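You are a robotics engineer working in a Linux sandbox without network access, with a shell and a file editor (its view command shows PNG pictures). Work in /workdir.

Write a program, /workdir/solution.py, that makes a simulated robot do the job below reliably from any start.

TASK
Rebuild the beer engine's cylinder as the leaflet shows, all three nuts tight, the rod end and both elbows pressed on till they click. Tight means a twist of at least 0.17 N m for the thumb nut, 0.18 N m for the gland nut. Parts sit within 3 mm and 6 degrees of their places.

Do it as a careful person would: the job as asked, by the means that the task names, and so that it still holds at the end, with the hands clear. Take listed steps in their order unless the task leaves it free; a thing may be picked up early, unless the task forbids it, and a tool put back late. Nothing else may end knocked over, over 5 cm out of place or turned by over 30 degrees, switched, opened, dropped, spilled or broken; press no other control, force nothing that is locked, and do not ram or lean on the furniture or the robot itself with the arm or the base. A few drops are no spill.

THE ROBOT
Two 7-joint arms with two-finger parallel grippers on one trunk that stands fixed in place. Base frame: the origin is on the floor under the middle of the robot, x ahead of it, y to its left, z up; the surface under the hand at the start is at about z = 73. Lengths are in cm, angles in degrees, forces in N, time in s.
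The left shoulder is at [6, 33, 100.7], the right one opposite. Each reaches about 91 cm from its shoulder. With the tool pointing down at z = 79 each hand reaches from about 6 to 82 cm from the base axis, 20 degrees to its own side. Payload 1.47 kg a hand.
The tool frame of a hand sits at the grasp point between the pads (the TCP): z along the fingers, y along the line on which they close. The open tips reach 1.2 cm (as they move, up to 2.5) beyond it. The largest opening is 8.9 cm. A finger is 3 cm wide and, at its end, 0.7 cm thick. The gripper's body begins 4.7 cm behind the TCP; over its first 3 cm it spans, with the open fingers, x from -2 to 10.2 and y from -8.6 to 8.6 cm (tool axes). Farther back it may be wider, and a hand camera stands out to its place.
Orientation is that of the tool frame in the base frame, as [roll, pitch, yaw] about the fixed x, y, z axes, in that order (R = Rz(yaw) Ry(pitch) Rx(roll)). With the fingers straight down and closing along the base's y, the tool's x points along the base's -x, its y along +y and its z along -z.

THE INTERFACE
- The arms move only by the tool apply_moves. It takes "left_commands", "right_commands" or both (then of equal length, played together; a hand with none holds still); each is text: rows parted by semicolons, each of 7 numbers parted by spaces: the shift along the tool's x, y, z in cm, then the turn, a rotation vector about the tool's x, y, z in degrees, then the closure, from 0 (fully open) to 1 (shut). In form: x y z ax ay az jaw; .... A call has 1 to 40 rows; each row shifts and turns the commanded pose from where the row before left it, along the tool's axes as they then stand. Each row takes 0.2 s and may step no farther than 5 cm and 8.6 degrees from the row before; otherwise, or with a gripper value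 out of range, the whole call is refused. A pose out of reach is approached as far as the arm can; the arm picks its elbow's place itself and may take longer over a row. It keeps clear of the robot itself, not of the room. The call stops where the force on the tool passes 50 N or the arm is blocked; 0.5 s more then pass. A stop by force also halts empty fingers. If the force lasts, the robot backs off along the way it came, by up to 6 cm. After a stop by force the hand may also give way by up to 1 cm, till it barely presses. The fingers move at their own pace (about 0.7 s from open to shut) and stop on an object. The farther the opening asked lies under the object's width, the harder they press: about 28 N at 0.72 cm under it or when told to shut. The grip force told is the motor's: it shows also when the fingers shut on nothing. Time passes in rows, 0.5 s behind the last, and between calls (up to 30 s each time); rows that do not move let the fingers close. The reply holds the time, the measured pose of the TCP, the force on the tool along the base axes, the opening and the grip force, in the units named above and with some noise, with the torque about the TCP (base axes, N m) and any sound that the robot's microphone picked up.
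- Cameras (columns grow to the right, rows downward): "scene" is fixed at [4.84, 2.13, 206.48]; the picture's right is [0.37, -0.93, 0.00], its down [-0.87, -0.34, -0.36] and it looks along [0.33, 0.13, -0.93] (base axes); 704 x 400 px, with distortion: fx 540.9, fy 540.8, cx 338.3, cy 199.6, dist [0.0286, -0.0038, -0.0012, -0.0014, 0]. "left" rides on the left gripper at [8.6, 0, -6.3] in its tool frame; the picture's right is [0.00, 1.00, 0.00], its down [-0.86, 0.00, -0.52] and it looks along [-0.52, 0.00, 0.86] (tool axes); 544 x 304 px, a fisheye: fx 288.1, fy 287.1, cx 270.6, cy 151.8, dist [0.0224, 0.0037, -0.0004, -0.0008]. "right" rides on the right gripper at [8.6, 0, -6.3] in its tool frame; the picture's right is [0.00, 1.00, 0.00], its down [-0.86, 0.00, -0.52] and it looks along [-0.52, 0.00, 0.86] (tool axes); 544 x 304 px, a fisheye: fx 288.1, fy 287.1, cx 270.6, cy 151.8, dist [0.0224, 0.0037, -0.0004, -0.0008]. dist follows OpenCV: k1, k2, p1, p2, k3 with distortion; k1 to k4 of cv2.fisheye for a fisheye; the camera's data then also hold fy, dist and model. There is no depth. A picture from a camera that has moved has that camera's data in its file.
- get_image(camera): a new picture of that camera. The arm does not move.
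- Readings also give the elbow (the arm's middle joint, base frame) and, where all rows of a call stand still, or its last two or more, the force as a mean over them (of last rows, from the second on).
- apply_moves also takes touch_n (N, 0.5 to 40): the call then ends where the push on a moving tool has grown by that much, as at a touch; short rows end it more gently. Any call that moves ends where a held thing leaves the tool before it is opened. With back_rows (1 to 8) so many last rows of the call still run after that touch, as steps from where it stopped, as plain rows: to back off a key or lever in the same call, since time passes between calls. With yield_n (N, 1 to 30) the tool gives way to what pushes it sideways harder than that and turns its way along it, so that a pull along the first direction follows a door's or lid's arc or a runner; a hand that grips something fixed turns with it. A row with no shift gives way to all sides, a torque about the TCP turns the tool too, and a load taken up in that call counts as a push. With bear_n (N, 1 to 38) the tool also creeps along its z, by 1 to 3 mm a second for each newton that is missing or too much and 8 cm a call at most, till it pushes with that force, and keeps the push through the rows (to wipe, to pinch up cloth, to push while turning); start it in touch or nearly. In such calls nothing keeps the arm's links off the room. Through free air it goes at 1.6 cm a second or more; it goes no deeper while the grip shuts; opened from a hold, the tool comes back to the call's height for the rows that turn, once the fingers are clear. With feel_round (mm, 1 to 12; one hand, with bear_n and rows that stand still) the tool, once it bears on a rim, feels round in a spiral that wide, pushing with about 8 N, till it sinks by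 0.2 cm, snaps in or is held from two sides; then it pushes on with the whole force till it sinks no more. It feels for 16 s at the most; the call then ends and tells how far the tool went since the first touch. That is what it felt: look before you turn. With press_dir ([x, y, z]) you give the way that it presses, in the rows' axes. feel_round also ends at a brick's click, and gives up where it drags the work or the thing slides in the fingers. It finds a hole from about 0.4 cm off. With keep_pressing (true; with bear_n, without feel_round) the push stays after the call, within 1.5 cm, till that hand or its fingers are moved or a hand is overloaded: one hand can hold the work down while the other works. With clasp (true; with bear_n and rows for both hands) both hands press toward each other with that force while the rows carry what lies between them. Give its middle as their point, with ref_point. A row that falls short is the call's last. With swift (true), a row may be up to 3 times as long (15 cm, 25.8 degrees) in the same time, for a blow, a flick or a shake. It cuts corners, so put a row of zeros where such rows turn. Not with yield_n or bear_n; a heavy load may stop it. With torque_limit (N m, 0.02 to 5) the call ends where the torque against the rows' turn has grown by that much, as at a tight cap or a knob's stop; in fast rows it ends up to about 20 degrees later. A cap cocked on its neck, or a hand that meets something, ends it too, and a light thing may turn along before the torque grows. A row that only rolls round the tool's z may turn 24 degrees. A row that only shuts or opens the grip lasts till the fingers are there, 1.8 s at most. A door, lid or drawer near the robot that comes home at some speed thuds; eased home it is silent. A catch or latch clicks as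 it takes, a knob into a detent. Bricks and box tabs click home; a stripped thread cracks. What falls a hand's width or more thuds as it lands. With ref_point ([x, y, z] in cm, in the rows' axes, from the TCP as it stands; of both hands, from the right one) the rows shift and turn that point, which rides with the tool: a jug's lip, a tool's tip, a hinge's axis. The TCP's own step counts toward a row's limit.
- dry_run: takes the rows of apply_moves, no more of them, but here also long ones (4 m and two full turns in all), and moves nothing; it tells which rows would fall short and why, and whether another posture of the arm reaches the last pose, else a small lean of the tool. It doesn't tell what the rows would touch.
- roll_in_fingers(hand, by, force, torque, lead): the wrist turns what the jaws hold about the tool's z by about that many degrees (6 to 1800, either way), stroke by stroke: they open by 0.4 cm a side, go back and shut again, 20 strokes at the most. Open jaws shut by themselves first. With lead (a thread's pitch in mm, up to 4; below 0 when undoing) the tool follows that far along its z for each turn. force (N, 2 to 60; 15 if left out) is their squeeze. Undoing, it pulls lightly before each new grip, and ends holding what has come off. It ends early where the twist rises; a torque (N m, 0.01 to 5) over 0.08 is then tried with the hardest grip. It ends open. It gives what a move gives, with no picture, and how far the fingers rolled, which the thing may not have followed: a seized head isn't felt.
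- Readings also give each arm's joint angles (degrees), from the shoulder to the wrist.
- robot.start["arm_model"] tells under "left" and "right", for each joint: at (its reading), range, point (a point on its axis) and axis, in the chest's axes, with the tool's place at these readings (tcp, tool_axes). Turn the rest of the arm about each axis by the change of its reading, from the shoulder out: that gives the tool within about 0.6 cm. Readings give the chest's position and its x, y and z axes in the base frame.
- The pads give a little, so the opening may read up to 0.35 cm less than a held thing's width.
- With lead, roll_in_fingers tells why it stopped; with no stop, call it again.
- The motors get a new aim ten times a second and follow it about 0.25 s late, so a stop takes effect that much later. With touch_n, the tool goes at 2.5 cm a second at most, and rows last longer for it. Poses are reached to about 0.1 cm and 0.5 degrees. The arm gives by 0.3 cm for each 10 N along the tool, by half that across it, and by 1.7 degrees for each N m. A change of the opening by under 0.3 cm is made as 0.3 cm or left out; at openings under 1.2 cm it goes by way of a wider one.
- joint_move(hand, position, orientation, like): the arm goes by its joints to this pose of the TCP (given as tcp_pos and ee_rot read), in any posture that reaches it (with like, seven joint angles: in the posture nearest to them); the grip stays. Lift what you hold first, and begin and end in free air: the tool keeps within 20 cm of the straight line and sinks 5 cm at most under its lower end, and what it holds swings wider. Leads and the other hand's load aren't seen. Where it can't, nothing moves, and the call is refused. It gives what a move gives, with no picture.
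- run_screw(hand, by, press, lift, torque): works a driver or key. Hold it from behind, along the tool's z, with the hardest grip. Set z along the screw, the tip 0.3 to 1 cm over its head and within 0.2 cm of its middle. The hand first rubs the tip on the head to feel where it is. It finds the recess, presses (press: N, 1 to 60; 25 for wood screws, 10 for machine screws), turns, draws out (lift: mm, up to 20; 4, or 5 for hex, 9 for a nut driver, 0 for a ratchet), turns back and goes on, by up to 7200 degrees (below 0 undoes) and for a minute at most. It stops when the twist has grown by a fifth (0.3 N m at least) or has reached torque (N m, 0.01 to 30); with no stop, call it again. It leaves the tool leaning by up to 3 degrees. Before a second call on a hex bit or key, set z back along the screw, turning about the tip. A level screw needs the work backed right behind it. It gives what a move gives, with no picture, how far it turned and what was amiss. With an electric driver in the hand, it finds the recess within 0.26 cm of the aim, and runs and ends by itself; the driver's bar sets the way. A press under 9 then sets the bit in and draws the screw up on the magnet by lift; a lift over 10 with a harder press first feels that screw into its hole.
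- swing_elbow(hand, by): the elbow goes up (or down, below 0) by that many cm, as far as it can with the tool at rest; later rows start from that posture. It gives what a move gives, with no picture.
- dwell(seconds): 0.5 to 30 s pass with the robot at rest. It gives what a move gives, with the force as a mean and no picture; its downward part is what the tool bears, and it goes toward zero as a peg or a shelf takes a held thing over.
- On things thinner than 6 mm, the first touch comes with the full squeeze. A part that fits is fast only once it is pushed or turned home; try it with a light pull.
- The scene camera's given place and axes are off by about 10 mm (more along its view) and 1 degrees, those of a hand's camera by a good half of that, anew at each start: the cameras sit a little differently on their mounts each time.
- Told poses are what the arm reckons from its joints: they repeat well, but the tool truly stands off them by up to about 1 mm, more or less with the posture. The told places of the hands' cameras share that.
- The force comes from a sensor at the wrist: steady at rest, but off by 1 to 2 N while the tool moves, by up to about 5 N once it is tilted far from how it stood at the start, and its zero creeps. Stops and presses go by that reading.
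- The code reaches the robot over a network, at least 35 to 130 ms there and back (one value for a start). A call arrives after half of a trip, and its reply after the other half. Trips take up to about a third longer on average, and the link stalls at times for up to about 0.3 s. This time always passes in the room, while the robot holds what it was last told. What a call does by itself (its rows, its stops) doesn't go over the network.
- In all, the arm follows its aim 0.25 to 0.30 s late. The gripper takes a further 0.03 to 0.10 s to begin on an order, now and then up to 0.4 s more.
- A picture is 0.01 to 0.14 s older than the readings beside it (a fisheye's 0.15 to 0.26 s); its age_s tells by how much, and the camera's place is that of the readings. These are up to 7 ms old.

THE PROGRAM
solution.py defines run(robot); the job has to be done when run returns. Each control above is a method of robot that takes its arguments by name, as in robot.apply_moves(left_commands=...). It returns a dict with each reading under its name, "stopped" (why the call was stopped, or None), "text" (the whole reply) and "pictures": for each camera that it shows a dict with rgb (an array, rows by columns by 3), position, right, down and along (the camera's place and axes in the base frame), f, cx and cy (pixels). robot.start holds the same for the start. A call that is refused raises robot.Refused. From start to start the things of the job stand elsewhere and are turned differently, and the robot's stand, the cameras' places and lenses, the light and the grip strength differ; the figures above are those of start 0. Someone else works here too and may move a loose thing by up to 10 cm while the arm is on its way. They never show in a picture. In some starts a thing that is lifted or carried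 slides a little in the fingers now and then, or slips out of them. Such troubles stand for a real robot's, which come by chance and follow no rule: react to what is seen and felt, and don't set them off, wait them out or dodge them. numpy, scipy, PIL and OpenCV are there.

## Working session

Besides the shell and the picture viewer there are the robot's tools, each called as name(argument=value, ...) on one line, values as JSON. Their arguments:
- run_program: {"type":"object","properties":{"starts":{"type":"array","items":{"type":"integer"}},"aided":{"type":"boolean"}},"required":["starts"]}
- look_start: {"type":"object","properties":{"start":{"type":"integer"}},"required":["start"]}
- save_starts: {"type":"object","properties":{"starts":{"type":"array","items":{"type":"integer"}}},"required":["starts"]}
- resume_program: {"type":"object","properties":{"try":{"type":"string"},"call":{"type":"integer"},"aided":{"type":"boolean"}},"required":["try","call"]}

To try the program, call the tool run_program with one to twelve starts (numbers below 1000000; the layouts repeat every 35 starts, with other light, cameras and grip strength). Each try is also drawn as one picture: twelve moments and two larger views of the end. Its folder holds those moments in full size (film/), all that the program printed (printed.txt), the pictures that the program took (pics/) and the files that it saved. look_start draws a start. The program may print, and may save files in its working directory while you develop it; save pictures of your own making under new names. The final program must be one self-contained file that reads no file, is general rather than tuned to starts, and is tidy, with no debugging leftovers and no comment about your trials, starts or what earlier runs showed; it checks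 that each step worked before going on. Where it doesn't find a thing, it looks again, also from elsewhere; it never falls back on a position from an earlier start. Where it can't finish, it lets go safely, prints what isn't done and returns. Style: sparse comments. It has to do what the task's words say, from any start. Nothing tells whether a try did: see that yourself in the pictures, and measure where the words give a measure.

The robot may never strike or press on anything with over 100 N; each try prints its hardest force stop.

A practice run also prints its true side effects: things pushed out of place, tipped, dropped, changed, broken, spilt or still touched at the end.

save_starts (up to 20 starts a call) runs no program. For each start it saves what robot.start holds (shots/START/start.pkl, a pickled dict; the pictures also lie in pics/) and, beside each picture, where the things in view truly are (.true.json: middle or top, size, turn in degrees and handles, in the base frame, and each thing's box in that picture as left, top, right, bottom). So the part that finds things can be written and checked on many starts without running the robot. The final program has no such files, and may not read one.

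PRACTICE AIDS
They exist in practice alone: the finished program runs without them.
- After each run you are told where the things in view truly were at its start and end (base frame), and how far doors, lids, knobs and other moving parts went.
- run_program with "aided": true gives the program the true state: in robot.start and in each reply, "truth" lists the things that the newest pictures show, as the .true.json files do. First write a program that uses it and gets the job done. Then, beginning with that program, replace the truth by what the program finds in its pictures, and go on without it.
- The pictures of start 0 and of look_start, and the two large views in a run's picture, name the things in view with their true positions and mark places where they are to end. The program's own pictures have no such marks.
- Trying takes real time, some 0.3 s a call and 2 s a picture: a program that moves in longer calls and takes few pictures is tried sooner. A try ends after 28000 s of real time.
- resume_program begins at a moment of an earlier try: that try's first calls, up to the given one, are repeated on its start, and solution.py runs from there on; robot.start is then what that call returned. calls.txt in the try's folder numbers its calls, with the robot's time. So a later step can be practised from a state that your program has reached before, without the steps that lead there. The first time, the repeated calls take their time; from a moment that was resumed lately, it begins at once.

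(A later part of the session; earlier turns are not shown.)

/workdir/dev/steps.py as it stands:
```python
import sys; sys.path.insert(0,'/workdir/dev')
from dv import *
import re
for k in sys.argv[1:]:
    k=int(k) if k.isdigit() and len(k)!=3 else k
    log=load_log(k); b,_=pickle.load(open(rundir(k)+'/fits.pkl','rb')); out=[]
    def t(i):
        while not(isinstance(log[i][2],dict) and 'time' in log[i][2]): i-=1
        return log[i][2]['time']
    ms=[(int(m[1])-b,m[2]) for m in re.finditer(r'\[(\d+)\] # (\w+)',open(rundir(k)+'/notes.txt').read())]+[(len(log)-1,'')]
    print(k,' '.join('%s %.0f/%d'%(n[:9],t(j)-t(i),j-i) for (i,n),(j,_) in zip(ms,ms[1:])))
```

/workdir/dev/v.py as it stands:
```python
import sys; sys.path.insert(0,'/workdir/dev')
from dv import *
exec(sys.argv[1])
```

run_program(starts=[1,3,6,9,12,14,22,23,26,31,32,630], aided=true)

```text
start 1: the program ran to its end; ended at 1612 s after 911 calls; force stops 0; side effects: none; picture: runs/031_start1/film.png
truly, at the start (base frame, cm): inlet valve middle [44.7, 12.3, 74.4], turned -113.0 degrees; barrel seal middle [39.6, 33.7, 73.3], turned -111.0 degrees; barrel seal middle [44.5, 46.1, 73.3], turned -141.0 degrees; cylinder barrel middle [73.3, 16.9, 78.9], turned 74.0 degrees; piston middle [60.2, 34.0, 83.5], turned -117.0 degrees; piston flap middle [54.7, 48.2, 73.4], turned 40.0 degrees; top end middle [71.4, -4.7, 75.2], turned -89.0 degrees; rod seal middle [54.8, 40.1, 73.5], turned -126.0 degrees; thumb nut middle [53.8, 1.5, 73.9], turned 150.0 degrees; thumb nut middle [76.6, 10.4, 73.9], turned -164.0 degrees; gland nut middle [60.6, 0.8, 74.0], turned 48.0 degrees; rod end middle [46.1, 24.4, 73.9], turned 153.0 degrees; inlet elbow middle [57.9, -6.4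, 73.7], turned 34.0 degrees; outlet elbow middle [44.8, 41.3, 73.7], turned 155.0 degrees
truly, at the end (base frame, cm): barrel seal middle [60.8, 17.1, 76.6], turned 146.0 degrees; cylinder barrel middle [60.9, 17.1, 82.2], turned 14.0 degrees; piston middle [60.8, 17.0, 86.7], turned -129.0 degrees; top end middle [59.4, 17.0, 90.3], turned -90.0 degrees; thumb nut middle [60.8, 22.0, 90.4], turned -102.0 degrees; thumb nut middle [60.8, 12.0, 90.4], turned -159.0 degrees; gland nut middle [60.9, 17.0, 92.4], turned 53.0 degrees; rod end middle [60.8, 17.0, 97.8], turned -165.0 degrees; outlet elbow middle [55.5, 17.0, 90.1], turned -90.0 degrees; blue stopper middle [51.3, -53.5, 76.4], turned 90.0 degrees; red stopper middle [51.3, -59.5, 76.4], turned 90.0 degrees
inlet_elbow: the inlet elbow has left the fingers
all done
real 2209 cpu 80

start 3: the program ran to its end; ended at 640 s after 333 calls; force stops 1, the hardest at 50 N; side effects: none; picture: runs/031_start3/film.png
truly, at the start (base frame, cm): inlet valve middle [47.4, -0.5, 75.0], turned 146.0 degrees; barrel seal middle [47.5, 8.5, 73.3], turned -67.0 degrees; barrel seal middle [38.1, 25.1, 73.3], turned 81.0 degrees; cylinder barrel middle [62.2, 28.1, 78.9], turned 26.0 degrees; piston middle [63.7, -2.4, 83.5], turned -145.0 degrees; piston flap middle [29.8, 5.4, 73.4], turned 6.0 degrees; top end middle [58.1, -26.2, 75.2], turned -110.0 degrees; rod seal middle [65.6, 8.1, 73.5], turned 85.0 degrees; thumb nut middle [60.6, -13.5, 73.9], turned -75.0 degrees; thumb nut middle [38.5, -19.5, 73.9], turned 151.0 degrees; gland nut middle [39.7, -26.9, 74.0], turned 27.0 degrees; rod end middle [40.8, -35.5, 73.9], turned -149.0 degrees; inlet elbow middle [45.8, -19.7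, 73.7], turned 33.0 degrees; outlet elbow middle [27.1, 5.7, 74.2], turned 170.0 degrees
truly, at the end (base frame, cm): inlet valve middle [52.0, 2.6, 74.1], turned 25.0 degrees; barrel seal middle [80.4, 64.5, 73.8], turned -148.0 degrees; barrel seal middle [38.1, 25.1, 73.3], turned 81.0 degrees; cylinder barrel middle [62.2, 28.1, 78.9], turned 26.0 degrees; piston middle [63.7, -2.4, 83.5], turned -145.0 degrees; piston flap middle [29.8, 5.4, 73.4], turned 5.0 degrees; top end middle [58.1, -26.2, 75.2], turned -110.0 degrees; rod seal middle [65.6, 8.1, 73.5], turned 85.0 degrees; thumb nut middle [60.6, -13.5, 73.9], turned -75.0 degrees; thumb nut middle [38.5, -19.5, 73.9], turned 151.0 degrees; gland nut middle [39.7, -26.9, 74.0], turned 27.0 degrees; rod end middle [40.8, -35.5, 73.9], turned -149.0 degrees; inlet elbow middle [45.8, -19.7, 73.7], turned 33.0 degrees; outlet elbow middle [26.5, 3.5, 73.7], turned -124.0 degrees
clear_the_way: the outlet elbow has left the fingers
lower_seal: the barrel seal has left the fingers
lower_seal: not found: barrel seal
lower_seal: not found: barrel seal
lower_seal: not found: barrel seal
lower_seal: not found: barrel seal
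lower_seal: not found: barrel seal
NOT DONE lower_seal
real 532 cpu 50

start 6: the program ran to its end; ended at 203 s after 68 calls; force stops 0; side effects: none; picture: runs/031_start6/film.png
truly, at the start (base frame, cm): inlet valve middle [47.3, 42.8, 74.4], turned -122.0 degrees; barrel seal middle [57.7, -3.4, 73.3], turned 21.0 degrees; barrel seal middle [47.5, 34.1, 73.3], turned 35.0 degrees; cylinder barrel middle [70.3, 23.1, 78.9], turned 165.0 degrees; piston middle [66.3, 34.3, 83.5], turned -59.0 degrees; piston flap middle [78.5, 32.7, 73.4], turned -165.0 degrees; top end middle [75.1, -0.3, 75.2], turned -170.0 degrees; rod seal middle [79.7, 21.5, 73.5], turned 61.0 degrees; thumb nut middle [50.4, -3.8, 73.9], turned 68.0 degrees; thumb nut middle [52.9, 16.7, 73.9], turned 118.0 degrees; gland nut middle [51.2, 24.6, 74.0], turned -52.0 degrees; rod end middle [59.2, -14.2, 73.9], turned -92.0 degrees; inlet elbow middle [77.9, 20.2, 73.7], turned -37.0 degrees; outlet elbow middle [74.1, 13.5, 73.7], turned 160.0 degrees
truly, at the end (base frame, cm): inlet valve middle [47.3, 42.8, 74.4], turned -122.0 degrees; barrel seal middle [57.7, -3.4, 73.3], turned 21.0 degrees; barrel seal middle [47.5, 34.1, 73.3], turned 35.0 degrees; cylinder barrel middle [70.3, 23.1, 78.9], turned 165.0 degrees; piston middle [66.3, 34.3, 83.5], turned -59.0 degrees; piston flap middle [78.5, 32.7, 73.4], turned -165.0 degrees; top end middle [75.1, -0.3, 75.2], turned -170.0 degrees; rod seal middle [79.7, 21.5, 73.5], turned 61.0 degrees; thumb nut middle [50.4, -3.8, 73.9], turned 68.0 degrees; thumb nut middle [52.9, 16.7, 73.9], turned 118.0 degrees; gland nut middle [51.2, 24.6, 74.0], turned -52.0 degrees; rod end middle [59.2, -14.2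, 73.9], turned -92.0 degrees; inlet elbow middle [77.9, 20.2, 73.7], turned -37.0 degrees; outlet elbow middle [74.1, 13.4, 73.7], turned 160.0 degrees
clear_the_way: the left hand finds no way to [ 50. -15.  77.]
clear_the_way: the left hand finds no way to [51. 56. 77.]
clear_the_way: the left hand finds no way to [59. 42. 77.]
clear_the_way: the left hand finds no way to [59. 30. 77.]
clear_the_way: the left hand finds no way to [ 46. -14.  77.]
clear_the_way: the left hand finds no way to [59. 42. 77.]
NOT DONE clear_the_way
real 318 cpu 98

start 9: the program ran to its end; ended at 520 s after 248 calls; force stops 0; side effects: none; picture: runs/031_start9/film.png
truly, at the start (base frame, cm): inlet valve middle [52.3, 32.2, 74.4], turned 177.0 degrees; barrel seal middle [68.6, 27.6, 73.3], turned 130.0 degrees; barrel seal middle [54.6, 25.3, 73.3], turned -157.0 degrees; cylinder barrel middle [77.6, 26.6, 78.9], turned -81.0 degrees; piston middle [68.2, 47.5, 83.5], turned 180.0 degrees; piston flap middle [54.1, 9.0, 73.4], turned -68.0 degrees; top end middle [58.5, -7.0, 75.2], turned -110.0 degrees; rod seal middle [76.9, 32.8, 73.5], turned 118.0 degrees; thumb nut middle [43.7, -0.9, 73.9], turned 174.0 degrees; thumb nut middle [46.7, -14.4, 73.9], turned -128.0 degrees; gland nut middle [70.9, -6.2, 74.0], turned -43.0 degrees; rod end middle [45.5, -5.3, 73.9], turned 170.0 degrees; inlet elbow middle [40.9, 38.5, 73.7], turned -176.0 degrees; outlet elbow middle [75.8, 16.7, 73.7], turned -45.0 degrees
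truly, at the end (base frame, cm): inlet valve middle [52.3, 32.2, 74.4], turned 177.0 degrees; barrel seal middle [68.6, 27.6, 73.3], turned 130.0 degrees; barrel seal middle [54.6, 25.3, 73.3], turned -157.0 degrees; cylinder barrel middle [77.6, 26.6, 78.9], turned -81.0 degrees; piston middle [68.2, 47.5, 83.5], turned 180.0 degrees; piston flap middle [54.1, 9.0, 73.4], turned -68.0 degrees; top end middle [58.5, -7.0, 75.2], turned -110.0 degrees; rod seal middle [76.9, 32.8, 73.5], turned 118.0 degrees; thumb nut middle [43.7, -0.9, 73.9], turned 174.0 degrees; thumb nut middle [46.7, -14.4, 73.9], turned -128.0 degrees; gland nut middle [70.9, -6.2, 74.0], turned -43.0 degrees; rod end middle [45.5, -5.3, 73.9], turned 170.0 degrees; inlet elbow middle [40.9, 38.5, 73.7], turned -176.0 degrees; outlet elbow middle [75.8, 16.7, 73.7], turned -45.0 degrees
clear_the_way: not found: piston, barrel seal, barrel seal, inlet valve
clear_the_way: not found: barrel seal, barrel seal, inlet valve
clear_the_way: not found: barrel seal, barrel seal
clear_the_way: not found: barrel seal, barrel seal
clear_the_way: not found: barrel seal, barrel seal
clear_the_way: not found: barrel seal, barrel seal
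NOT DONE clear_the_way
real 475 cpu 66

start 12: the program ran to its end; ended at 1412 s after 789 calls; force stops 1, the hardest at 50 N; side effects: none; picture: runs/031_start12/film.png
truly, at the start (base frame, cm): inlet valve middle [47.4, -33.5, 74.4], turned -79.0 degrees; barrel seal middle [61.2, -21.0, 73.3], turned 103.0 degrees; barrel seal middle [77.2, -17.4, 73.3], turned 4.0 degrees; cylinder barrel middle [65.2, -50.2, 78.9], turned -36.0 degrees; piston middle [81.7, -25.4, 83.5], turned -140.0 degrees; piston flap middle [76.6, -35.3, 73.4], turned -43.0 degrees; top end middle [45.9, -57.2, 75.2], turned 145.0 degrees; rod seal middle [74.7, -43.1, 73.5], turned 151.0 degrees; thumb nut middle [33.2, -51.1, 73.9], turned -110.0 degrees; thumb nut middle [55.7, -62.2, 73.9], turned -143.0 degrees; gland nut middle [36.7, -42.3, 74.0], turned -18.0 degrees; rod end middle [44.4, -39.5, 73.9], turned 39.0 degrees; inlet elbow middle [69.5, -6.5, 73.7], turned -39.0 degrees; outlet elbow middle [25.8, -44.7, 73.7], turned 50.0 degrees
truly, at the end (base frame, cm): inlet valve middle [58.5, -41.6, 76.3], turned -33.0 degrees; barrel seal middle [58.7, -41.6, 76.5], turned 133.0 degrees; barrel seal middle [58.8, -41.6, 87.7], turned 88.0 degrees; cylinder barrel middle [58.7, -41.6, 82.1], turned -6.0 degrees; piston middle [58.6, -41.6, 86.7], turned -151.0 degrees; piston flap middle [58.7, -41.6, 79.4], turned -9.0 degrees; top end middle [57.5, -40.6, 90.3], turned -135.0 degrees; rod seal middle [58.6, -41.6, 92.5], turned -150.0 degrees; thumb nut middle [55.0, -45.1, 90.4], turned -85.0 degrees; thumb nut middle [62.1, -38.1, 90.4], turned 51.0 degrees; gland nut middle [58.6, -41.7, 92.4], turned -31.0 degrees; rod end middle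 [58.6, -41.6, 97.8], turned -92.0 degrees; inlet elbow middle [53.9, -37.0, 76.8], turned -136.0 degrees; outlet elbow middle [54.8, -37.9, 90.1], turned -134.0 degrees
top_end: the top end has left the fingers
all done
real 1859 cpu 73

start 14: the program ran to its end; ended at 2500 s after 1125 calls; force stops 0; side effects: none; picture: runs/031_start14/film.png
truly, at the start (base frame, cm): inlet valve middle [52.7, 40.5, 74.4], turned 179.0 degrees; barrel seal middle [58.2, 21.6, 73.3], turned 94.0 degrees; barrel seal middle [50.1, 48.8, 73.3], turned -1.0 degrees; cylinder barrel middle [72.5, 9.9, 78.9], turned -96.0 degrees; piston middle [77.4, 28.7, 83.5], turned 155.0 degrees; piston flap middle [74.0, -4.4, 73.4], turned -159.0 degrees; top end middle [68.0, -14.5, 75.2], turned -175.0 degrees; rod seal middle [68.5, 27.9, 73.5], turned 27.0 degrees; thumb nut middle [37.0, -13.4, 73.9], turned -95.0 degrees; thumb nut middle [42.0, -14.2, 73.9], turned -71.0 degrees; gland nut middle [48.8, -13.7, 74.0], turned 168.0 degrees; rod end middle [57.6, -19.5, 73.9], turned -72.0 degrees; inlet elbow middle [56.8, -7.9, 73.7], turned -110.0 degrees; outlet elbow middle [67.4, 10.2, 74.0], turned -13.0 degrees
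truly, at the end (base frame, cm): barrel seal middle [60.8, 7.0, 76.5], turned 18.0 degrees; cylinder barrel middle [60.8, 7.0, 82.1], turned -172.0 degrees; piston middle [60.9, 7.0, 86.7], turned 124.0 degrees; piston flap middle [60.9, 7.0, 79.4], turned -148.0 degrees; top end middle [59.4, 7.0, 90.3], turned -90.0 degrees; thumb nut middle [60.8, 2.0, 90.4], turned -67.0 degrees; thumb nut middle [60.8, 12.0, 90.4], turned -22.0 degrees; gland nut middle [60.9, 7.0, 92.4], turned 169.0 degrees; rod end middle [57.6, -19.5, 73.9], turned -72.0 degrees; inlet elbow middle [54.2, 7.0, 76.8], turned -90.0 degrees; outlet elbow middle [67.4, 10.2, 74.0], turned -13.0 degrees; cylinder leaflet middle [91.7, -0.5, 86.3], turned -78.0 degrees; blue stopper middle [51.3, -63.5, 76.4], turned 90.0 degrees
rod_seal: the rod seal does not sit right
inlet_elbow: the inlet elbow points the wrong way
outlet_elbow: the outlet elbow could not be taken
outlet_elbow: the outlet elbow could not be taken
outlet_elbow: the outlet elbow could not be taken
SystemError: dev time cap
real 3114 cpu 819

start 22: the program ran to its end; ended at 2328 s after 1019 calls; force stops 0; side effects: none; picture: runs/031_start22/film.png
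truly, at the start (base frame, cm): inlet valve middle [65.7, 20.6, 74.4], turned -34.0 degrees; barrel seal middle [35.0, 25.2, 73.3], turned 5.0 degrees; barrel seal middle [44.2, 21.5, 73.3], turned -48.0 degrees; cylinder barrel middle [48.0, 30.3, 78.9], turned -2.0 degrees; piston middle [56.6, 30.0, 83.5], turned -157.0 degrees; piston flap middle [66.2, 2.0, 73.4], turned 83.0 degrees; top end middle [57.7, -10.8, 75.2], turned -138.0 degrees; rod seal middle [61.8, 28.8, 73.5], turned -6.0 degrees; thumb nut middle [59.2, 21.8, 73.9], turned -163.0 degrees; thumb nut middle [40.1, 2.3, 73.9], turned 106.0 degrees; gland nut middle [44.4, -7.3, 74.0], turned 78.0 degrees; rod end middle [32.4, -15.7, 73.9], turned 175.0 degrees; inlet elbow middle [54.2, 24.2, 73.7], turned 98.0 degrees; outlet elbow middle [50.1, 11.6, 74.3], turned -58.0 degrees
truly, at the end (base frame, cm): barrel seal middle [55.9, 7.0, 76.5], turned -118.0 degrees; cylinder barrel middle [55.8, 7.0, 82.1], turned -92.0 degrees; piston middle [55.9, 7.0, 86.7], turned 171.0 degrees; top end middle [54.4, 7.0, 90.3], turned -90.0 degrees; thumb nut middle [55.8, 2.0, 90.4], turned 100.0 degrees; thumb nut middle [55.8, 12.0, 90.4], turned 120.0 degrees; gland nut middle [55.9, 7.0, 92.4], turned 96.0 degrees; rod end middle [32.4, -15.7, 73.9], turned 175.0 degrees; inlet elbow middle [49.2, 7.0, 76.8], turned -90.0 degrees; outlet elbow middle [50.1, 11.6, 74.3], turned -58.0 degrees; blue stopper middle [46.3, -63.5, 76.4], turned 90.0 degrees
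outlet_elbow: no grip for the outlet elbow
outlet_elbow: no grip for the outlet elbow
outlet_elbow: no grip for the outlet elbow
outlet_elbow: not found: outlet elbow
outlet_elbow: no grip for the outlet elbow
outlet_elbow: no grip for the outlet elbow
NOT DONE outlet_elbow
real 2820 cpu 816

start 23: the program ran to its end; ended at 1519 s after 821 calls; force stops 0; side effects: none; picture: runs/031_start23/film.png
truly, at the start (base frame, cm): inlet valve middle [33.5, 37.5, 74.4], turned -50.0 degrees; barrel seal middle [44.0, 12.0, 73.3], turned 52.0 degrees; barrel seal middle [47.5, 47.8, 73.3], turned -109.0 degrees; cylinder barrel middle [32.6, 46.3, 78.9], turned 16.0 degrees; piston middle [55.9, 28.8, 83.5], turned 57.0 degrees; piston flap middle [45.6, 32.4, 73.4], turned 66.0 degrees; top end middle [49.5, -9.5, 75.2], turned -96.0 degrees; rod seal middle [65.9, 22.2, 73.5], turned -168.0 degrees; thumb nut middle [40.8, 2.0, 73.9], turned -130.0 degrees; thumb nut middle [69.7, 4.9, 73.9], turned 94.0 degrees; gland nut middle [44.0, 23.4, 74.0], turned 31.0 degrees; rod end middle [67.7, 12.8, 73.9], turned -25.0 degrees; inlet elbow middle [51.4, 48.2, 74.1], turned 48.0 degrees; outlet elbow middle [37.5, 30.9, 73.7], turned 44.0 degrees
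truly, at the end (base frame, cm): barrel seal middle [55.9, 12.1, 76.5], turned 173.0 degrees; cylinder barrel middle [55.9, 12.1, 82.2], turned -104.0 degrees; piston middle [55.8, 12.0, 86.7], turned 26.0 degrees; piston flap middle [55.9, 12.1, 79.4], turned 37.0 degrees; top end middle [54.4, 12.0, 90.3], turned -90.0 degrees; thumb nut middle [55.8, 7.0, 90.4], turned 117.0 degrees; thumb nut middle [55.8, 17.0, 90.4], turned 41.0 degrees; gland nut middle [55.9, 12.0, 92.4], turned -11.0 degrees; rod end middle [55.8, 12.0, 97.8], turned 149.0 degrees; inlet elbow middle [49.3, 12.0, 76.8], turned -90.0 degrees; outlet elbow middle [50.5, 12.0, 90.1], turned -89.0 degrees; blue stopper middle [46.3, -58.5, 76.4], turned 90.0 degrees; red stopper middle [46.3, -64.5, 76.4], turned 90.0 degrees; red decanter middle [55.3, -61.0, 79.7], turned 90.0 degrees
all done
real 1808 cpu 96

start 26: the program ran to its end; ended at 1619 s after 858 calls; force stops 0; side effects: none; picture: runs/031_start26/film.png
truly, at the start (base frame, cm): inlet valve middle [62.0, 13.6, 74.4], turned 175.0 degrees; barrel seal middle [50.3, 10.7, 73.3], turned -58.0 degrees; barrel seal middle [51.9, 22.3, 73.3], turned 15.0 degrees; cylinder barrel middle [53.6, 36.5, 78.9], turned -63.0 degrees; piston middle [68.0, 8.7, 83.5], turned 19.0 degrees; piston flap middle [66.0, 28.4, 73.4], turned 115.0 degrees; top end middle [76.2, -21.2, 75.2], turned 141.0 degrees; rod seal middle [41.4, 20.4, 73.5], turned 166.0 degrees; thumb nut middle [47.9, -32.2, 73.9], turned -27.0 degrees; thumb nut middle [49.7, -22.8, 73.9], turned 68.0 degrees; gland nut middle [52.4, 0.5, 74.0], turned 27.0 degrees; rod end middle [55.2, -21.4, 73.9], turned 18.0 degrees; inlet elbow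 middle [55.4, -11.4, 73.7], turned 105.0 degrees; outlet elbow middle [42.8, 20.4, 73.7], turned 148.0 degrees
truly, at the end (base frame, cm): barrel seal middle [65.8, -2.9, 76.5], turned -87.0 degrees; cylinder barrel middle [65.9, -2.9, 82.1], turned -152.0 degrees; piston middle [65.9, -2.9, 86.7], turned 20.0 degrees; top end middle [64.4, -3.0, 90.3], turned -90.0 degrees; thumb nut middle [65.8, -8.0, 90.4], turned 27.0 degrees; thumb nut middle [65.8, 2.0, 90.4], turned 76.0 degrees; gland nut middle [65.9, -3.0, 92.4], turned 17.0 degrees; rod end middle [65.9, -2.9, 97.8], turned 132.0 degrees; inlet elbow middle [59.3, -3.1, 76.8], turned -80.0 degrees; outlet elbow middle [60.5, -3.0, 90.1], turned -89.0 degrees
all done
real 2046 cpu 98

start 31: the program ran to its end; ended at 2518 s after 1162 calls; force stops 0; side effects: none; picture: runs/031_start31/film.png
truly, at the start (base frame, cm): inlet valve middle [52.8, 5.4, 75.2], turned -142.0 degrees; barrel seal middle [54.2, 19.3, 73.3], turned 89.0 degrees; barrel seal middle [46.6, 20.8, 73.3], turned 91.0 degrees; cylinder barrel middle [52.0, -8.9, 78.9], turned 24.0 degrees; piston middle [63.9, 27.1, 83.5], turned -20.0 degrees; piston flap middle [51.7, 4.8, 73.4], turned -87.0 degrees; top end middle [56.3, -27.2, 75.2], turned 83.0 degrees; rod seal middle [71.1, 11.2, 73.5], turned 105.0 degrees; thumb nut middle [60.2, 15.6, 73.9], turned 92.0 degrees; thumb nut middle [68.1, -18.7, 73.9], turned -91.0 degrees; gland nut middle [43.7, -23.8, 74.0], turned -42.0 degrees; rod end middle [45.2, -12.8, 73.9], turned 71.0 degrees; inlet elbow middle [72.7, -13.2, 73.7], turned -12.0 degrees; outlet elbow middle [41.1, -7.2, 73.7], turned 53.0 degrees
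truly, at the end (base frame, cm): barrel seal middle [65.9, -3.0, 76.5], turned 15.0 degrees; cylinder barrel middle [65.9, -3.0, 82.1], turned 54.0 degrees; piston middle [65.9, -3.0, 86.7], turned -50.0 degrees; top end middle [64.4, -3.0, 90.3], turned -90.0 degrees; thumb nut middle [65.8, -8.0, 90.4], turned -155.0 degrees; thumb nut middle [65.8, 2.0, 90.4], turned -48.0 degrees; gland nut middle [65.9, -3.0, 92.4], turned -23.0 degrees; rod end middle [45.2, -12.8, 73.9], turned 71.0 degrees; inlet elbow middle [59.3, -3.0, 76.8], turned -90.0 degrees; outlet elbow middle [41.4, -6.9, 73.7], turned 53.0 degrees
second_nut: the thumb nut has left the fingers
outlet_elbow: the outlet elbow could not be taken
outlet_elbow: the outlet elbow could not be taken
SystemError: dev time cap
real 2992 cpu 677

start 32: the program ran to its end; ended at 1360 s after 763 calls; force stops 0; side effects: none; picture: runs/031_start32/film.png
truly, at the start (base frame, cm): inlet valve middle [61.7, 32.9, 75.0], turned -52.0 degrees; barrel seal middle [42.8, 29.6, 73.3], turned 94.0 degrees; barrel seal middle [38.5, 56.8, 73.3], turned -110.0 degrees; cylinder barrel middle [52.5, 64.6, 78.9], turned 137.0 degrees; piston middle [45.9, 73.5, 83.5], turned -129.0 degrees; piston flap middle [46.8, 52.2, 73.4], turned -65.0 degrees; top end middle [62.9, 18.1, 75.2], turned 9.0 degrees; rod seal middle [31.8, 58.5, 73.5], turned -78.0 degrees; thumb nut middle [43.4, 45.9, 73.9], turned -21.0 degrees; thumb nut middle [41.2, 22.7, 73.9], turned -28.0 degrees; gland nut middle [50.4, 22.9, 74.0], turned -176.0 degrees; rod end middle [47.0, 17.7, 73.9], turned 158.0 degrees; inlet elbow middle [33.1, 17.6, 73.7], turned 106.0 degrees; outlet elbow middle [30.1,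 62.9, 73.7], turned -98.0 degrees
truly, at the end (base frame, cm): barrel seal middle [55.8, 37.1, 76.6], turned 168.0 degrees; barrel seal middle [55.8, 37.0, 87.7], turned -160.0 degrees; cylinder barrel middle [55.8, 37.0, 82.2], turned 167.0 degrees; piston middle [55.8, 37.0, 86.7], turned -175.0 degrees; piston flap middle [55.9, 37.1, 79.4], turned -98.0 degrees; top end middle [54.4, 37.0, 90.3], turned -90.0 degrees; thumb nut middle [55.8, 42.0, 90.4], turned -159.0 degrees; thumb nut middle [55.8, 32.0, 90.4], turned -141.0 degrees; gland nut middle [55.9, 37.0, 92.4], turned -112.0 degrees; rod end middle [55.8, 37.0, 97.9], turned -140.0 degrees; inlet elbow middle [49.2, 37.0, 76.8], turned -90.0 degrees; outlet elbow middle [50.5, 37.0, 90.1], turned -89.0 degrees; green stopper middle [46.3, -45.5, 76.4], turned 90.0 degrees; red stopper middle [46.3, -39.5, 76.4], turned 90.0 degrees; blue stopper middle [46.3, -33.5, 76.4], turned 90.0 degrees; red decanter middle [55.3, -36.0, 79.7], turned 90.0 degrees
rod_end: the rod end has left the fingers
all done
real 1663 cpu 55

start 630: the program ran to its end; ended at 1743 s after 1007 calls; force stops 1, the hardest at 50 N; side effects: none; picture: runs/031_start630/film.png
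truly, at the start (base frame, cm): inlet valve middle [47.2, 40.0, 74.4], turned -147.0 degrees; barrel seal middle [41.7, 14.6, 73.3], turned 73.0 degrees; barrel seal middle [57.6, 29.6, 73.3], turned -148.0 degrees; cylinder barrel middle [51.0, 47.3, 78.9], turned 37.0 degrees; piston middle [47.3, 28.6, 83.5], turned -165.0 degrees; piston flap middle [65.4, 31.6, 73.4], turned -110.0 degrees; top end middle [64.4, -8.3, 75.2], turned -97.0 degrees; rod seal middle [41.6, 36.3, 73.5], turned -23.0 degrees; thumb nut middle [52.0, -2.4, 73.9], turned -12.0 degrees; thumb nut middle [67.3, 16.7, 73.9], turned -175.0 degrees; gland nut middle [39.5, -9.5, 74.0], turned -113.0 degrees; rod end middle [42.1, 7.8, 73.9], turned 0.0 degrees; inlet elbow middle [40.5, -18.8, 73.7], turned -121.0 degrees; outlet elbow middle [31.6, 30.3, 73.7], turned 5.0 degrees
truly, at the end (base frame, cm): barrel seal middle [55.8, 12.0, 76.5], turned -2.0 degrees; cylinder barrel middle [55.8, 12.0, 82.1], turned -38.0 degrees; piston middle [55.9, 12.0, 86.7], turned 165.0 degrees; top end middle [54.4, 12.0, 90.3], turned -90.0 degrees; thumb nut middle [55.8, 7.0, 90.4], turned -80.0 degrees; thumb nut middle [55.8, 17.0, 90.4], turned -137.0 degrees; gland nut middle [55.9, 12.0, 92.4], turned -36.0 degrees; rod end middle [55.9, 12.0, 97.8], turned 157.0 degrees; inlet elbow middle [49.2, 12.0, 76.8], turned -89.0 degrees; outlet elbow middle [50.5, 12.0, 90.1], turned -90.0 degrees; cylinder leaflet middle [84.3, 4.7, 86.3], turned -87.0 degrees
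inlet_elbow: the inlet elbow has left the fingers
inlet_elbow: the inlet elbow could not be taken
rod_end: the rod end has left the fingers
all done
real 1948 cpu 137
```

```bash
cd /workdir; cat > dev/n.sh <<'E'
#!/bin/bash
# n.sh start from to
d=$(ls -d /workdir/runs/*_start$1 | tail -1); [ -d /workdir/runs/$1 ] && d=/workdir/runs/$1
grep -v "  fit" $d/notes.txt | grep -v "TORQUE\|~ stopped in row [0-9]*: TOUCH\|== state" | sed 's/; the commanded pose is now the measured one//; s/array(//g; s/  */ /g' | cut -c1-${W:-170} | sed -n "/$2/,/${3:-zzzz}/p"
E
chmod +x dev/n.sh; dev/n.sh 26 "# inlet" "# outlet" 2>/dev/null; echo; dev/n.sh 31 "# outlet" | head -20; echo; dev/n.sh 31 "# clear" "# lower"
```

```text
[636] # inlet_elbow
[636] move inlet elbow left p125 w3.3 s8.8 via [-10.4 18.7 0.9]
[645] close True 3.31 23.4 err [ 0.07 0.04 -0.07] tilt 90/88
[648] hold err [0.05 0.06 0.02] tilt 92/90
[652] lower 0.08 [ 0.29 -0.21 0.4 ] err [ 0.05 -0.01 -0.04] tilt 92/90
[654] move inlet elbow right p55 w3.3 s5.1 via [-20. -0. 1.1]
[665] close False 4.37 0.0 
[665] move inlet elbow right p55 w3.3 s5.0 via [-20. -0. 1.1]
[671] move inlet elbow left p55 w3.3 s5.0 via [-20. -0. 1.1]
[680] close True 3.31 22.7 err [-0.13 0.06 0.09] tilt 90/90
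[683] hold err [-0.05 0.08 0.1 ] tilt 0/0
[686] lower 0.49 [-0.13 0.2 -0.09] err [0. 0.03 0.08] tilt 0/0
[688] move inlet elbow right p-42 w1.8 s1.7 
[699] close True 1.8 21.5 err [-0.11 0.04 0.01] tilt 0/0
[703] hold err [-0.02 -0.12 -0.04] tilt 1/0
[705] hold err [ 0.11 -0.15 0. ] tilt 0/0
[710] lower 0.12 [-0.09 0.65 0.19] err [ 0.08 -0.14 0. ] tilt 0/0
[713] press True 0.12:3 0.11:4 0.12:3 err [ 0.07 -0.13 0. ] tilt 0/0
[716] seated inlet elbow (-6.6,-0.1,2.2-5.5 y-80 t0) saw ([-0. , -0.02, 0.19]), 'tilt 0 yaw -2.1') merit 0.64 n 91
[739] ~ heard: snap
[742] press True 0.20:4 0.19:8 0.18:12 0.14:15 0.12:18 0.11:22 0.10:26 0.10:28 0.09:31 0.09:33 0.09:36 0.03:39 0.08:6 0.05:3 0.05:3 
[745] seated inlet elbow (-6.6,-0.1,2.1-5.4 y-80 t0) saw ([ 0.01, -0.01, 0.09]), 'tilt 0 yaw 10.1') merit 0.86 n 81
[745] # outlet_elbow

[921] # outlet_elbow
[921] move outlet elbow left p91 w3.3 s8.9 via [-15.8 20.2 0.9]
[931] close False 3.87 0.1 
[931] move outlet elbow left p91 w3.3 s8.9 via [-15.8 20.2 0.9]
[941] close False 3.87 0.1 
[941] move outlet elbow left p91 w3.3 s8.9 via [-15.8 20.2 0.9]
[951] close False 3.87 0.1 
[951] move outlet elbow left p91 w3.3 s8.9 via [-15.8 20.2 0.9]
[961] close False 3.87 0.2 
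[961] move outlet elbow left p91 w3.3 s8.8 via [-15.8 20.2 0.9]
[971] close False 3.87 0.1 
[971] move outlet elbow left p91 w3.3 s8.8 via [-15.8 20.2 0.9]
[981] close False 3.87 0.0 
[981] move outlet elbow left p91 w3.3 s8.9 via [-15.8 20.2 0.9]
[991] close False 3.87 0.0 
[991] move outlet elbow left p91 w3.3 s8.9 via [-15.8 20.2 0.9]
[1001] close False 3.87 0.2 
[1001] move outlet elbow left p91 w3.3 s8.8 via [-15.8 20.2 0.9]
[1011] close False 3.87 0.0 
[1011] !! outlet_elbow: the outlet elbow could not be taken

[46] # clear_the_way
[57] close True 1.41 19.8 err [0.09 0.07 0.08] tilt 2/1
[60] hold err [0.06 0.02 0.09] tilt 1/0
[63] lower -0.09 [ 0.38 -0.52 1.6 ] err [0.07 0.01 0.09] tilt 1/0
[75] close False 3.87 0.0 
[92] sought [('outlet elbow', [-24.4, -3.9, 0.7]), 90, '(-24.4,-3.9,-0.5-1.9 y53 t90)')] merit 0.82 n 198
[107] close False 3.87 0.0 
[107] # lower_seal
```

```bash
cd /workdir && python3 dev/steps.py 1 12 23 26 32 630; for k in 1 26 32; do dev/n.sh $k "# first_nut" "# inlet" | grep "strain\|#\|wind\|move" | sed 's/err.*//; s/(.*,\([0-9.]*\)-[0-9.]* / \1 /; s/ t[0-9])//; s/\[[0-9]*\] //' | tr '\n' ';' ; echo; echo; done
```

```text
1 survey 81/50 clear_the 0/0 lower_sea 85/38 valve 60/38 barrel 54/31 piston 35/19 flap 44/27 upper_sea 73/39 top_end 50/30 first_nut 139/76 second_nu 251/134 tighten_b 73/43 rod_seal 63/45 gland_nut 99/54 inlet_elb 220/127 outlet_el 226/129 rod_end 60/31
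12 survey 54/30 clear_the 0/0 lower_sea 72/35 valve 52/34 barrel 37/24 piston 38/18 flap 41/21 upper_sea 63/34 top_end 101/58 first_nut 145/73 second_nu 207/115 tighten_b 86/55 rod_seal 66/39 gland_nut 100/54 inlet_elb 104/61 outlet_el 165/93 rod_end 80/45
23 survey 77/43 clear_the 64/20 lower_sea 71/37 valve 56/35 barrel 44/23 piston 39/22 flap 46/26 upper_sea 71/39 top_end 46/28 first_nut 203/97 second_nu 201/106 tighten_b 77/52 rod_seal 57/38 gland_nut 93/54 inlet_elb 104/63 outlet_el 126/64 rod_end 144/74
26 survey 80/48 clear_the 0/0 lower_sea 81/38 valve 54/33 barrel 46/25 piston 47/22 flap 74/43 upper_sea 85/41 top_end 61/35 first_nut 168/79 second_nu 224/118 tighten_b 99/55 rod_seal 66/42 gland_nut 110/57 inlet_elb 216/109 outlet_el 162/87 rod_end 48/26
32 survey 60/32 clear_the 0/0 lower_sea 72/34 valve 51/34 barrel 51/32 piston 36/17 flap 53/27 upper_sea 100/54 top_end 49/28 first_nut 143/77 second_nu 210/119 tighten_b 85/51 rod_seal 73/50 gland_nut 101/54 inlet_elb 104/56 outlet_el 95/55 rod_end 76/43
# first_nut;move thumb nut left p0 w2.4 s4.1 ;wind False 408 twist 0.01 ;wind False 1833 twist -0.03 ;# second_nut;move thumb nut right p30 w2.4 s3.3 ;wind False 408 twist 0.03 ;strain 2315 0.23/0.25  16.5 y-155;strain 2364 0.26/0.23  16.5 y-160;wind True 2364 twist 0.26 ;# tighten_both;strain 32 0.11/0.25  16.6 y27;strain 189 0.26/0.25  16.5 y-103;wind True 189 twist 0.26 ;strain 12 0.26/0.25  16.5 y-159;# rod_seal;move rod seal left p0 w1.8 s3.3 ;# gland_nut;move gland nut left p0 w3.4 s4.0 ;wind False 454 twist -0.03 ;strain 1112 0.43/0.25  18.4 y51;wind True 1112 twist 0.43 ;# inlet_elbow;

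# first_nut;move thumb nut left p10 w2.4 s3.5 ;wind False 408 twist -0.01 ;wind False 1833 twist -0.02 ;# second_nut;move thumb nut right p0 w2.4 s4.1 ;wind False 408 twist -0.02 ;strain 2189 0.19/0.25  16.5 y47;strain 2362 0.22/0.23  16.5 y29;strain 2458 0.29/0.22  16.5 y26;wind True 2458 twist 0.29 ;# tighten_both;strain 32 0.09/0.25  16.6 y-108;strain 205 0.24/0.25  16.5 y92;strain 309 0.29/0.23  16.5 y75;wind True 309 twist 0.29 ;strain 8 0.29/0.25  16.5 y26;# rod_seal;move rod seal right p30 w1.8 s1.5 ;# gland_nut;move gland nut right p10 w3.4 s3.9 ;wind False 454 twist 0.02 ;strain 1112 0.48/0.25  18.4 y17;wind True 1112 twist 0.48 ;# inlet_elbow;

# first_nut;move thumb nut left p0 w2.4 s4.1 ;wind False 408 twist -0.00 ;wind False 1833 twist 0.03 ;# second_nut;move thumb nut left p0 w2.4 s4.1 ;wind False 408 twist -0.04 ;strain 2207 0.19/0.25  16.5 y-125;strain 2245 0.23/0.23  16.5 y-138;strain 2321 0.24/0.22  16.5 y-142;wind True 2321 twist 0.24 ;# tighten_both;strain 32 0.10/0.25  16.6 y-15;strain 139 0.19/0.25  16.5 y-110;strain 217 0.25/0.23  16.5 y-159;wind True 217 twist 0.25 ;strain 24 0.28/0.25  16.5 y-142;# rod_seal;move rod seal left p0 w1.8 s3.2 ;# gland_nut;move gland nut left p0 w3.4 s4.1 ;wind False 454 twist 0.01 ;strain 1112 0.37/0.25  18.4 y-112;wind True 1112 twist 0.37 ;# inlet_elbow;
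Traceback (most recent call last):
  File "/workdir/dev/steps.py", line 6, in <module>
    log=load_log(k); b,_=pickle.load(open(rundir(k)+'/fits.pkl','rb')); out=[]
  File "/workdir/dev/dv.py", line 67, in load_log
    def load_log(k): return sum((pickle.load(open(f,'rb')) for f in sorted(glob.glob(rundir(k)+'/log*.pkl'))),[])
                                                                                     ~~~~~~^^^
  File "/workdir/dev/dv.py", line 66, in rundir
    return sorted(glob.glob(f'/workdir/runs/*_start{k}'))[-1] if isinstance(k,int) else glob.glob(f'/workdir/runs/{k}*')[0]
                                                                                        ~~~~~~~~~~~~~~~~~~~~~~~~~~~~~~~~^^^
IndexError: list index out of range
```

```bash
cd /workdir && cat dev/steps.py | head -8; python3 dev/v.py "
show_fits(26,700,745,tags=('misfit','look_at_hold'),sc=300); a=cv2.imread('/tmp/m.png'); show_fits(31,68,75,sc=300); b=cv2.imread('/tmp/m.png'); show_pics(31,lo=68,hi=75,f=1); tile([a,b,cv2.imread('/tmp/m.png')]); calls(31,68,77)"
```

```text
import sys; sys.path.insert(0,'/workdir/dev')
from dv import *
import re
for k in sys.argv[1:]:
    k=int(k) if k.isdigit() and len(k)!=3 else k
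    log=load_log(k); b,_=pickle.load(open(rundir(k)+'/fits.pkl','rb')); out=[]
    def t(i):
        while not(isinstance(log[i][2],dict) and 'time' in log[i][2]): i-=1
68 pic left
69 apply 4  [40.78 -7.06 79.94] [-180.    12.2  -36.4] op 3.87 0.0 F [0.2, -0.1, 0.6] M [0.01, 0.0, 0.01] 
70 pic left
71 apply 2  [40.88 -7.15 79.93] [-180.    12.2  -36.4] op 3.87 0.1 F [-0.1, 0.0, 0.3] M [-0.01, -0.03, 0.0] 
72 apply 13 {'touch_n': 4} [40.26 -6.64 76.36] [-179.7   12.4  -36.6] op 3.87 0.0 F [0.1, -0.3, 0.1] M [0.04, -0.01, 0.0] 
73 apply 1  [40.26 -6.64 76.37] [-179.7   12.4  -36.6] op 2.37 0.0 F [0.1, -0.3, 0.2] M [0.04, 0.0, 0.0] 
74 apply 1  [40.26 -6.64 76.37] [-179.7   12.4  -36.6] op 3.87 0.0 F [0.0, -0.2, 0.1] M [0.03, -0.01, 0.0] 
75 apply 5  [41.37 -7.63 83.18] [-179.7   12.4  -36.6] op 3.87 0.0 F [0.4, -0.1, 0.5] M [0.0, 0.04, 0.0] 
76 apply 1  [41.38 -7.61 83.15] [-179.7   12.4  -36.6] op 3.87 0.1 F [0.4, -0.1, 0.4] M [0.01, 0.03, 0.0] 
77 apply 15  [39.13 -9.8  82.68] [ 179.9   11.8 -126.4] op 3.87 0.1 F [-0.1, 0.0, -0.3] M [0.01, -0.02, -0.01] 
```

View /tmp/m.png

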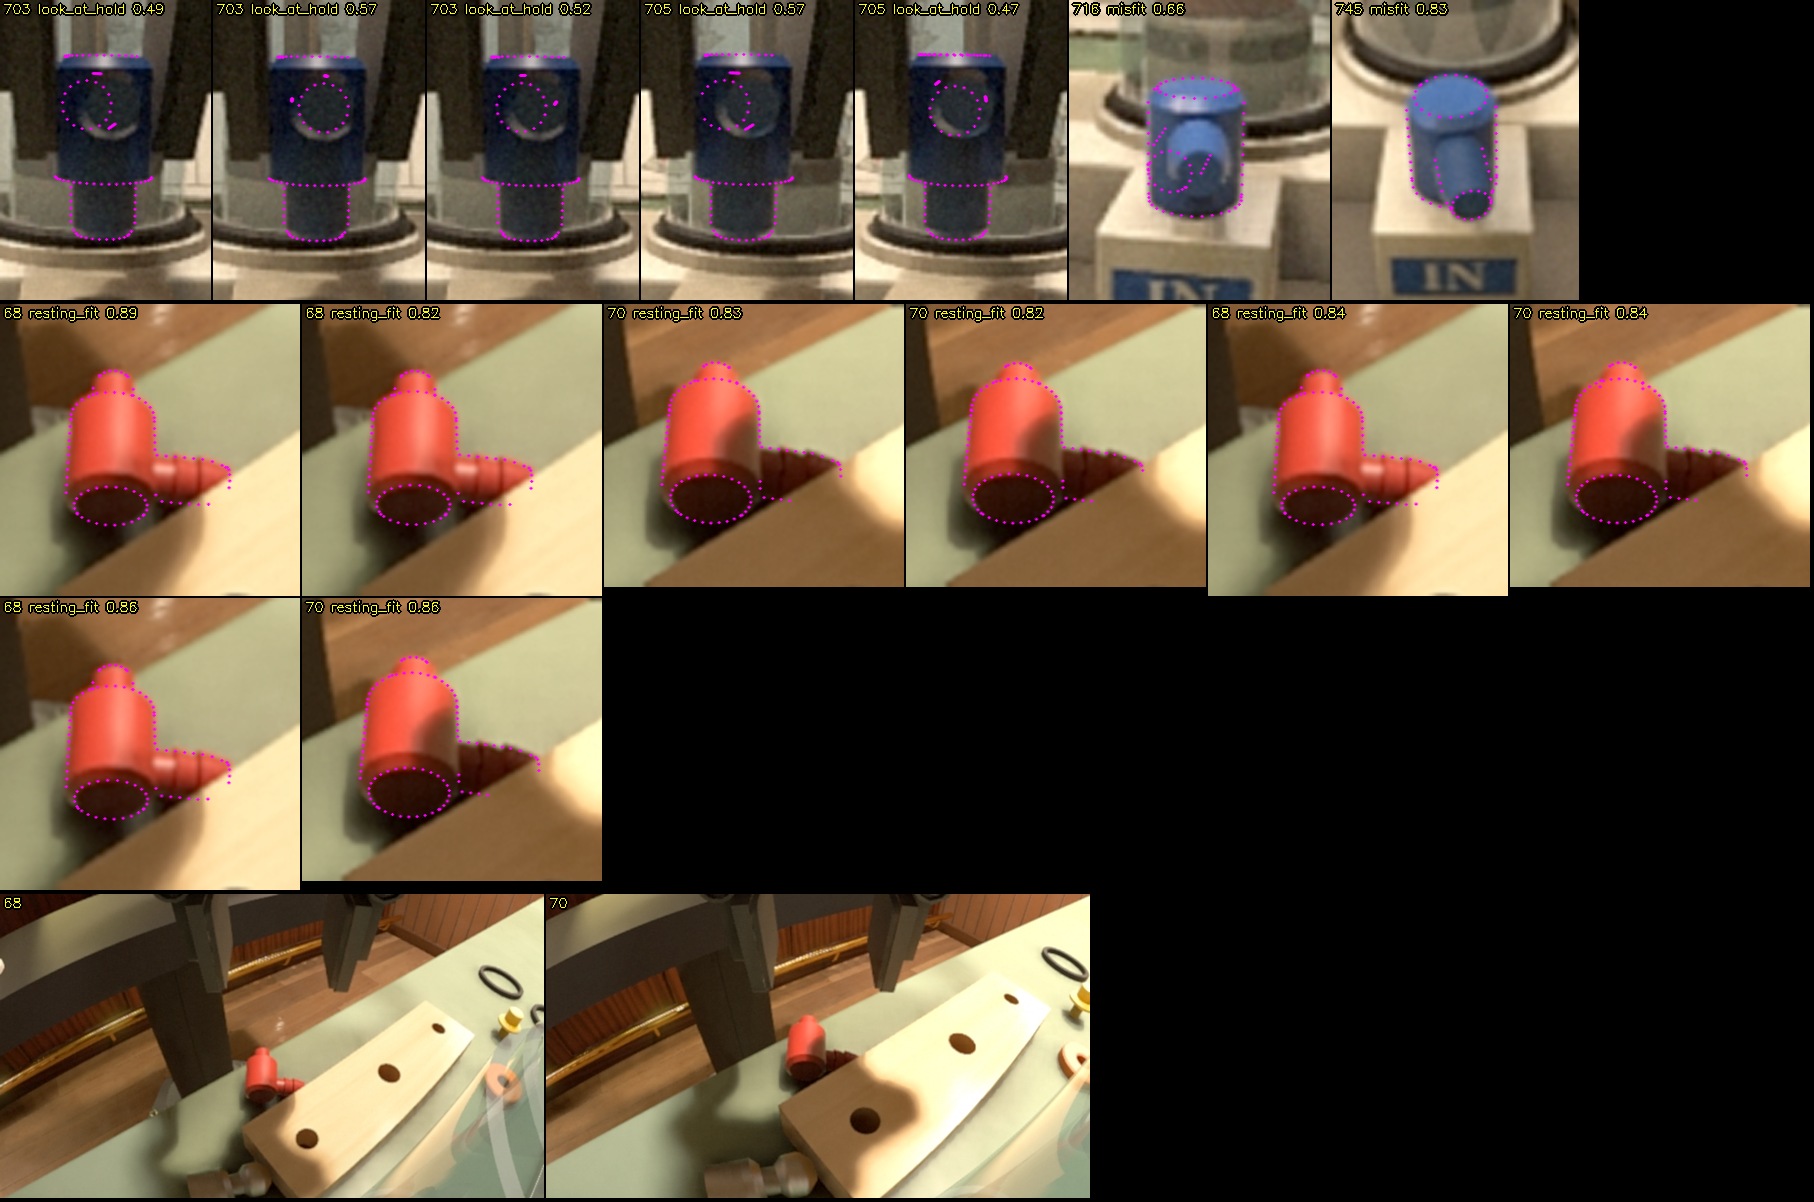

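```bash
cd /workdir && sed -i "s/k.isdigit() and len(k)!=3/k.isdigit() and k[0]!='0'/" dev/steps.py; for k in 14 22; do echo "== $k"; dev/n.sh $k "# clear" "# lower"; dev/n.sh $k "# outlet" | head -12; done; echo == 6; dev/n.sh 6 "# clear" | head; echo == 3; dev/n.sh 3 "# clear" | head -40
```

```text
== 14
[52] # clear_the_way
[63] close False 3.87 0.1 
[73] close False 3.87 0.1 
[83] close False 3.87 0.1 
[83] # lower_seal
[802] # outlet_elbow
[802] move outlet elbow left p91 w3.3 s8.7 via [-13.6 -18.7 0.9]
[816] close False 3.84 0.1 
[816] move outlet elbow left p91 w3.3 s8.7 via [-13.6 -18.7 0.9]
[826] close False 3.84 0.0 
[826] move outlet elbow left p91 w3.3 s8.7 via [-13.6 -18.7 0.9]
[836] close False 3.84 0.1 
[836] move outlet elbow left p91 w3.3 s8.7 via [-13.6 -18.7 0.9]
[846] close False 3.84 0.0 
[846] move outlet elbow left p91 w3.3 s8.7 via [-13.6 -18.7 0.9]
[856] close False 3.84 0.1 
[856] move outlet elbow left p91 w3.3 s8.7 via [-13.6 -18.7 0.9]
== 22
[46] # clear_the_way
[59] close False 3.89 0.0 
[69] close False 3.89 0.1 
[79] close False 3.89 0.0 
[79] # lower_seal
[698] # outlet_elbow
[698] move outlet elbow left p93 w3.3 s8.7 via [ -5.6 -20.7 0.9]
[714] close False 3.79 0.1 
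[714] move outlet elbow left p93 w3.3 s8.7 via [ -5.6 -20.7 0.9]
[724] close False 3.79 0.0 
[724] move outlet elbow left p93 w3.3 s8.7 via [ -5.6 -20.7 0.9]
[734] close False 3.89 0.1 
[734] move outlet elbow left p93 w3.3 s8.7 via [ -5.6 -20.7 0.9]
[744] close False 3.89 0.1 
[744] move outlet elbow left p93 w3.3 s8.7 via [ -5.6 -20.7 0.9]
[754] close False 3.89 0.0 
[754] !! outlet_elbow: no grip for the outlet elbow
== 6
[46] # clear_the_way
[57] close True 3.27 22.8 err [-0.03 0.02 -0.03] tilt 90/90
[58] !! clear_the_way: the left hand finds no way to [ 50. -15. 77.]
[59] !! clear_the_way: the left hand finds no way to [51. 56. 77.]
[60] !! clear_the_way: the left hand finds no way to [59. 42. 77.]
[61] !! clear_the_way: the left hand finds no way to [59. 30. 77.]
[62] !! clear_the_way: the left hand finds no way to [ 46. -14. 77.]
[63] !! clear_the_way: the left hand finds no way to [59. 42. 77.]
[63] !! NOT DONE clear_the_way
[67] ~ left hand out of reach, approached as far as the arm can: row 6 (row 6: the arm is stretched; short by 0.9 cm and 0.0 degrees)
== 3
[46] # clear_the_way
[56] close False 4.4 0.1 
[66] close True 2.77 18.0 err [-0.33 0.02 0.6 ] tilt 115/90
[67] ~ stopped in row 4: the held thing left the tool
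[67] !! clear_the_way: the outlet elbow has left the fingers
[81] sought [('outlet elbow', [-23.9, 12.4, 1. ]), 106, '(-23.8,12.4,-0.7-2.8 y-180 t108)')] merit 0.95 n 203
[96] close False 3.85 0.1 
[104] ~ stopped in row 1: the force on the tool passed its limit at 50 N (the readings are from after the stop)
[106] close False 3.85 0.0 
[106] # lower_seal
[106] move barrel seal left p0 w0.9 s3.8 
[119] close True 0.89 27.6 err [-0.02 0.09 0.08] tilt 0/0
[121] ~ heard: thud | stopped in row 12: the held thing left the tool
[121] !! lower_seal: the barrel seal has left the fingers
[128] seated barrel seal (-12.7,33.1,0.0-0.7 y81 t0) saw None merit 0.14 n 457
[174] !! lower_seal: not found: barrel seal
[212] !! lower_seal: not found: barrel seal
[250] !! lower_seal: not found: barrel seal
[290] !! lower_seal: not found: barrel seal
[330] !! lower_seal: not found: barrel seal
[330] !! NOT DONE lower_seal
[333] !! real 532 cpu 50
```

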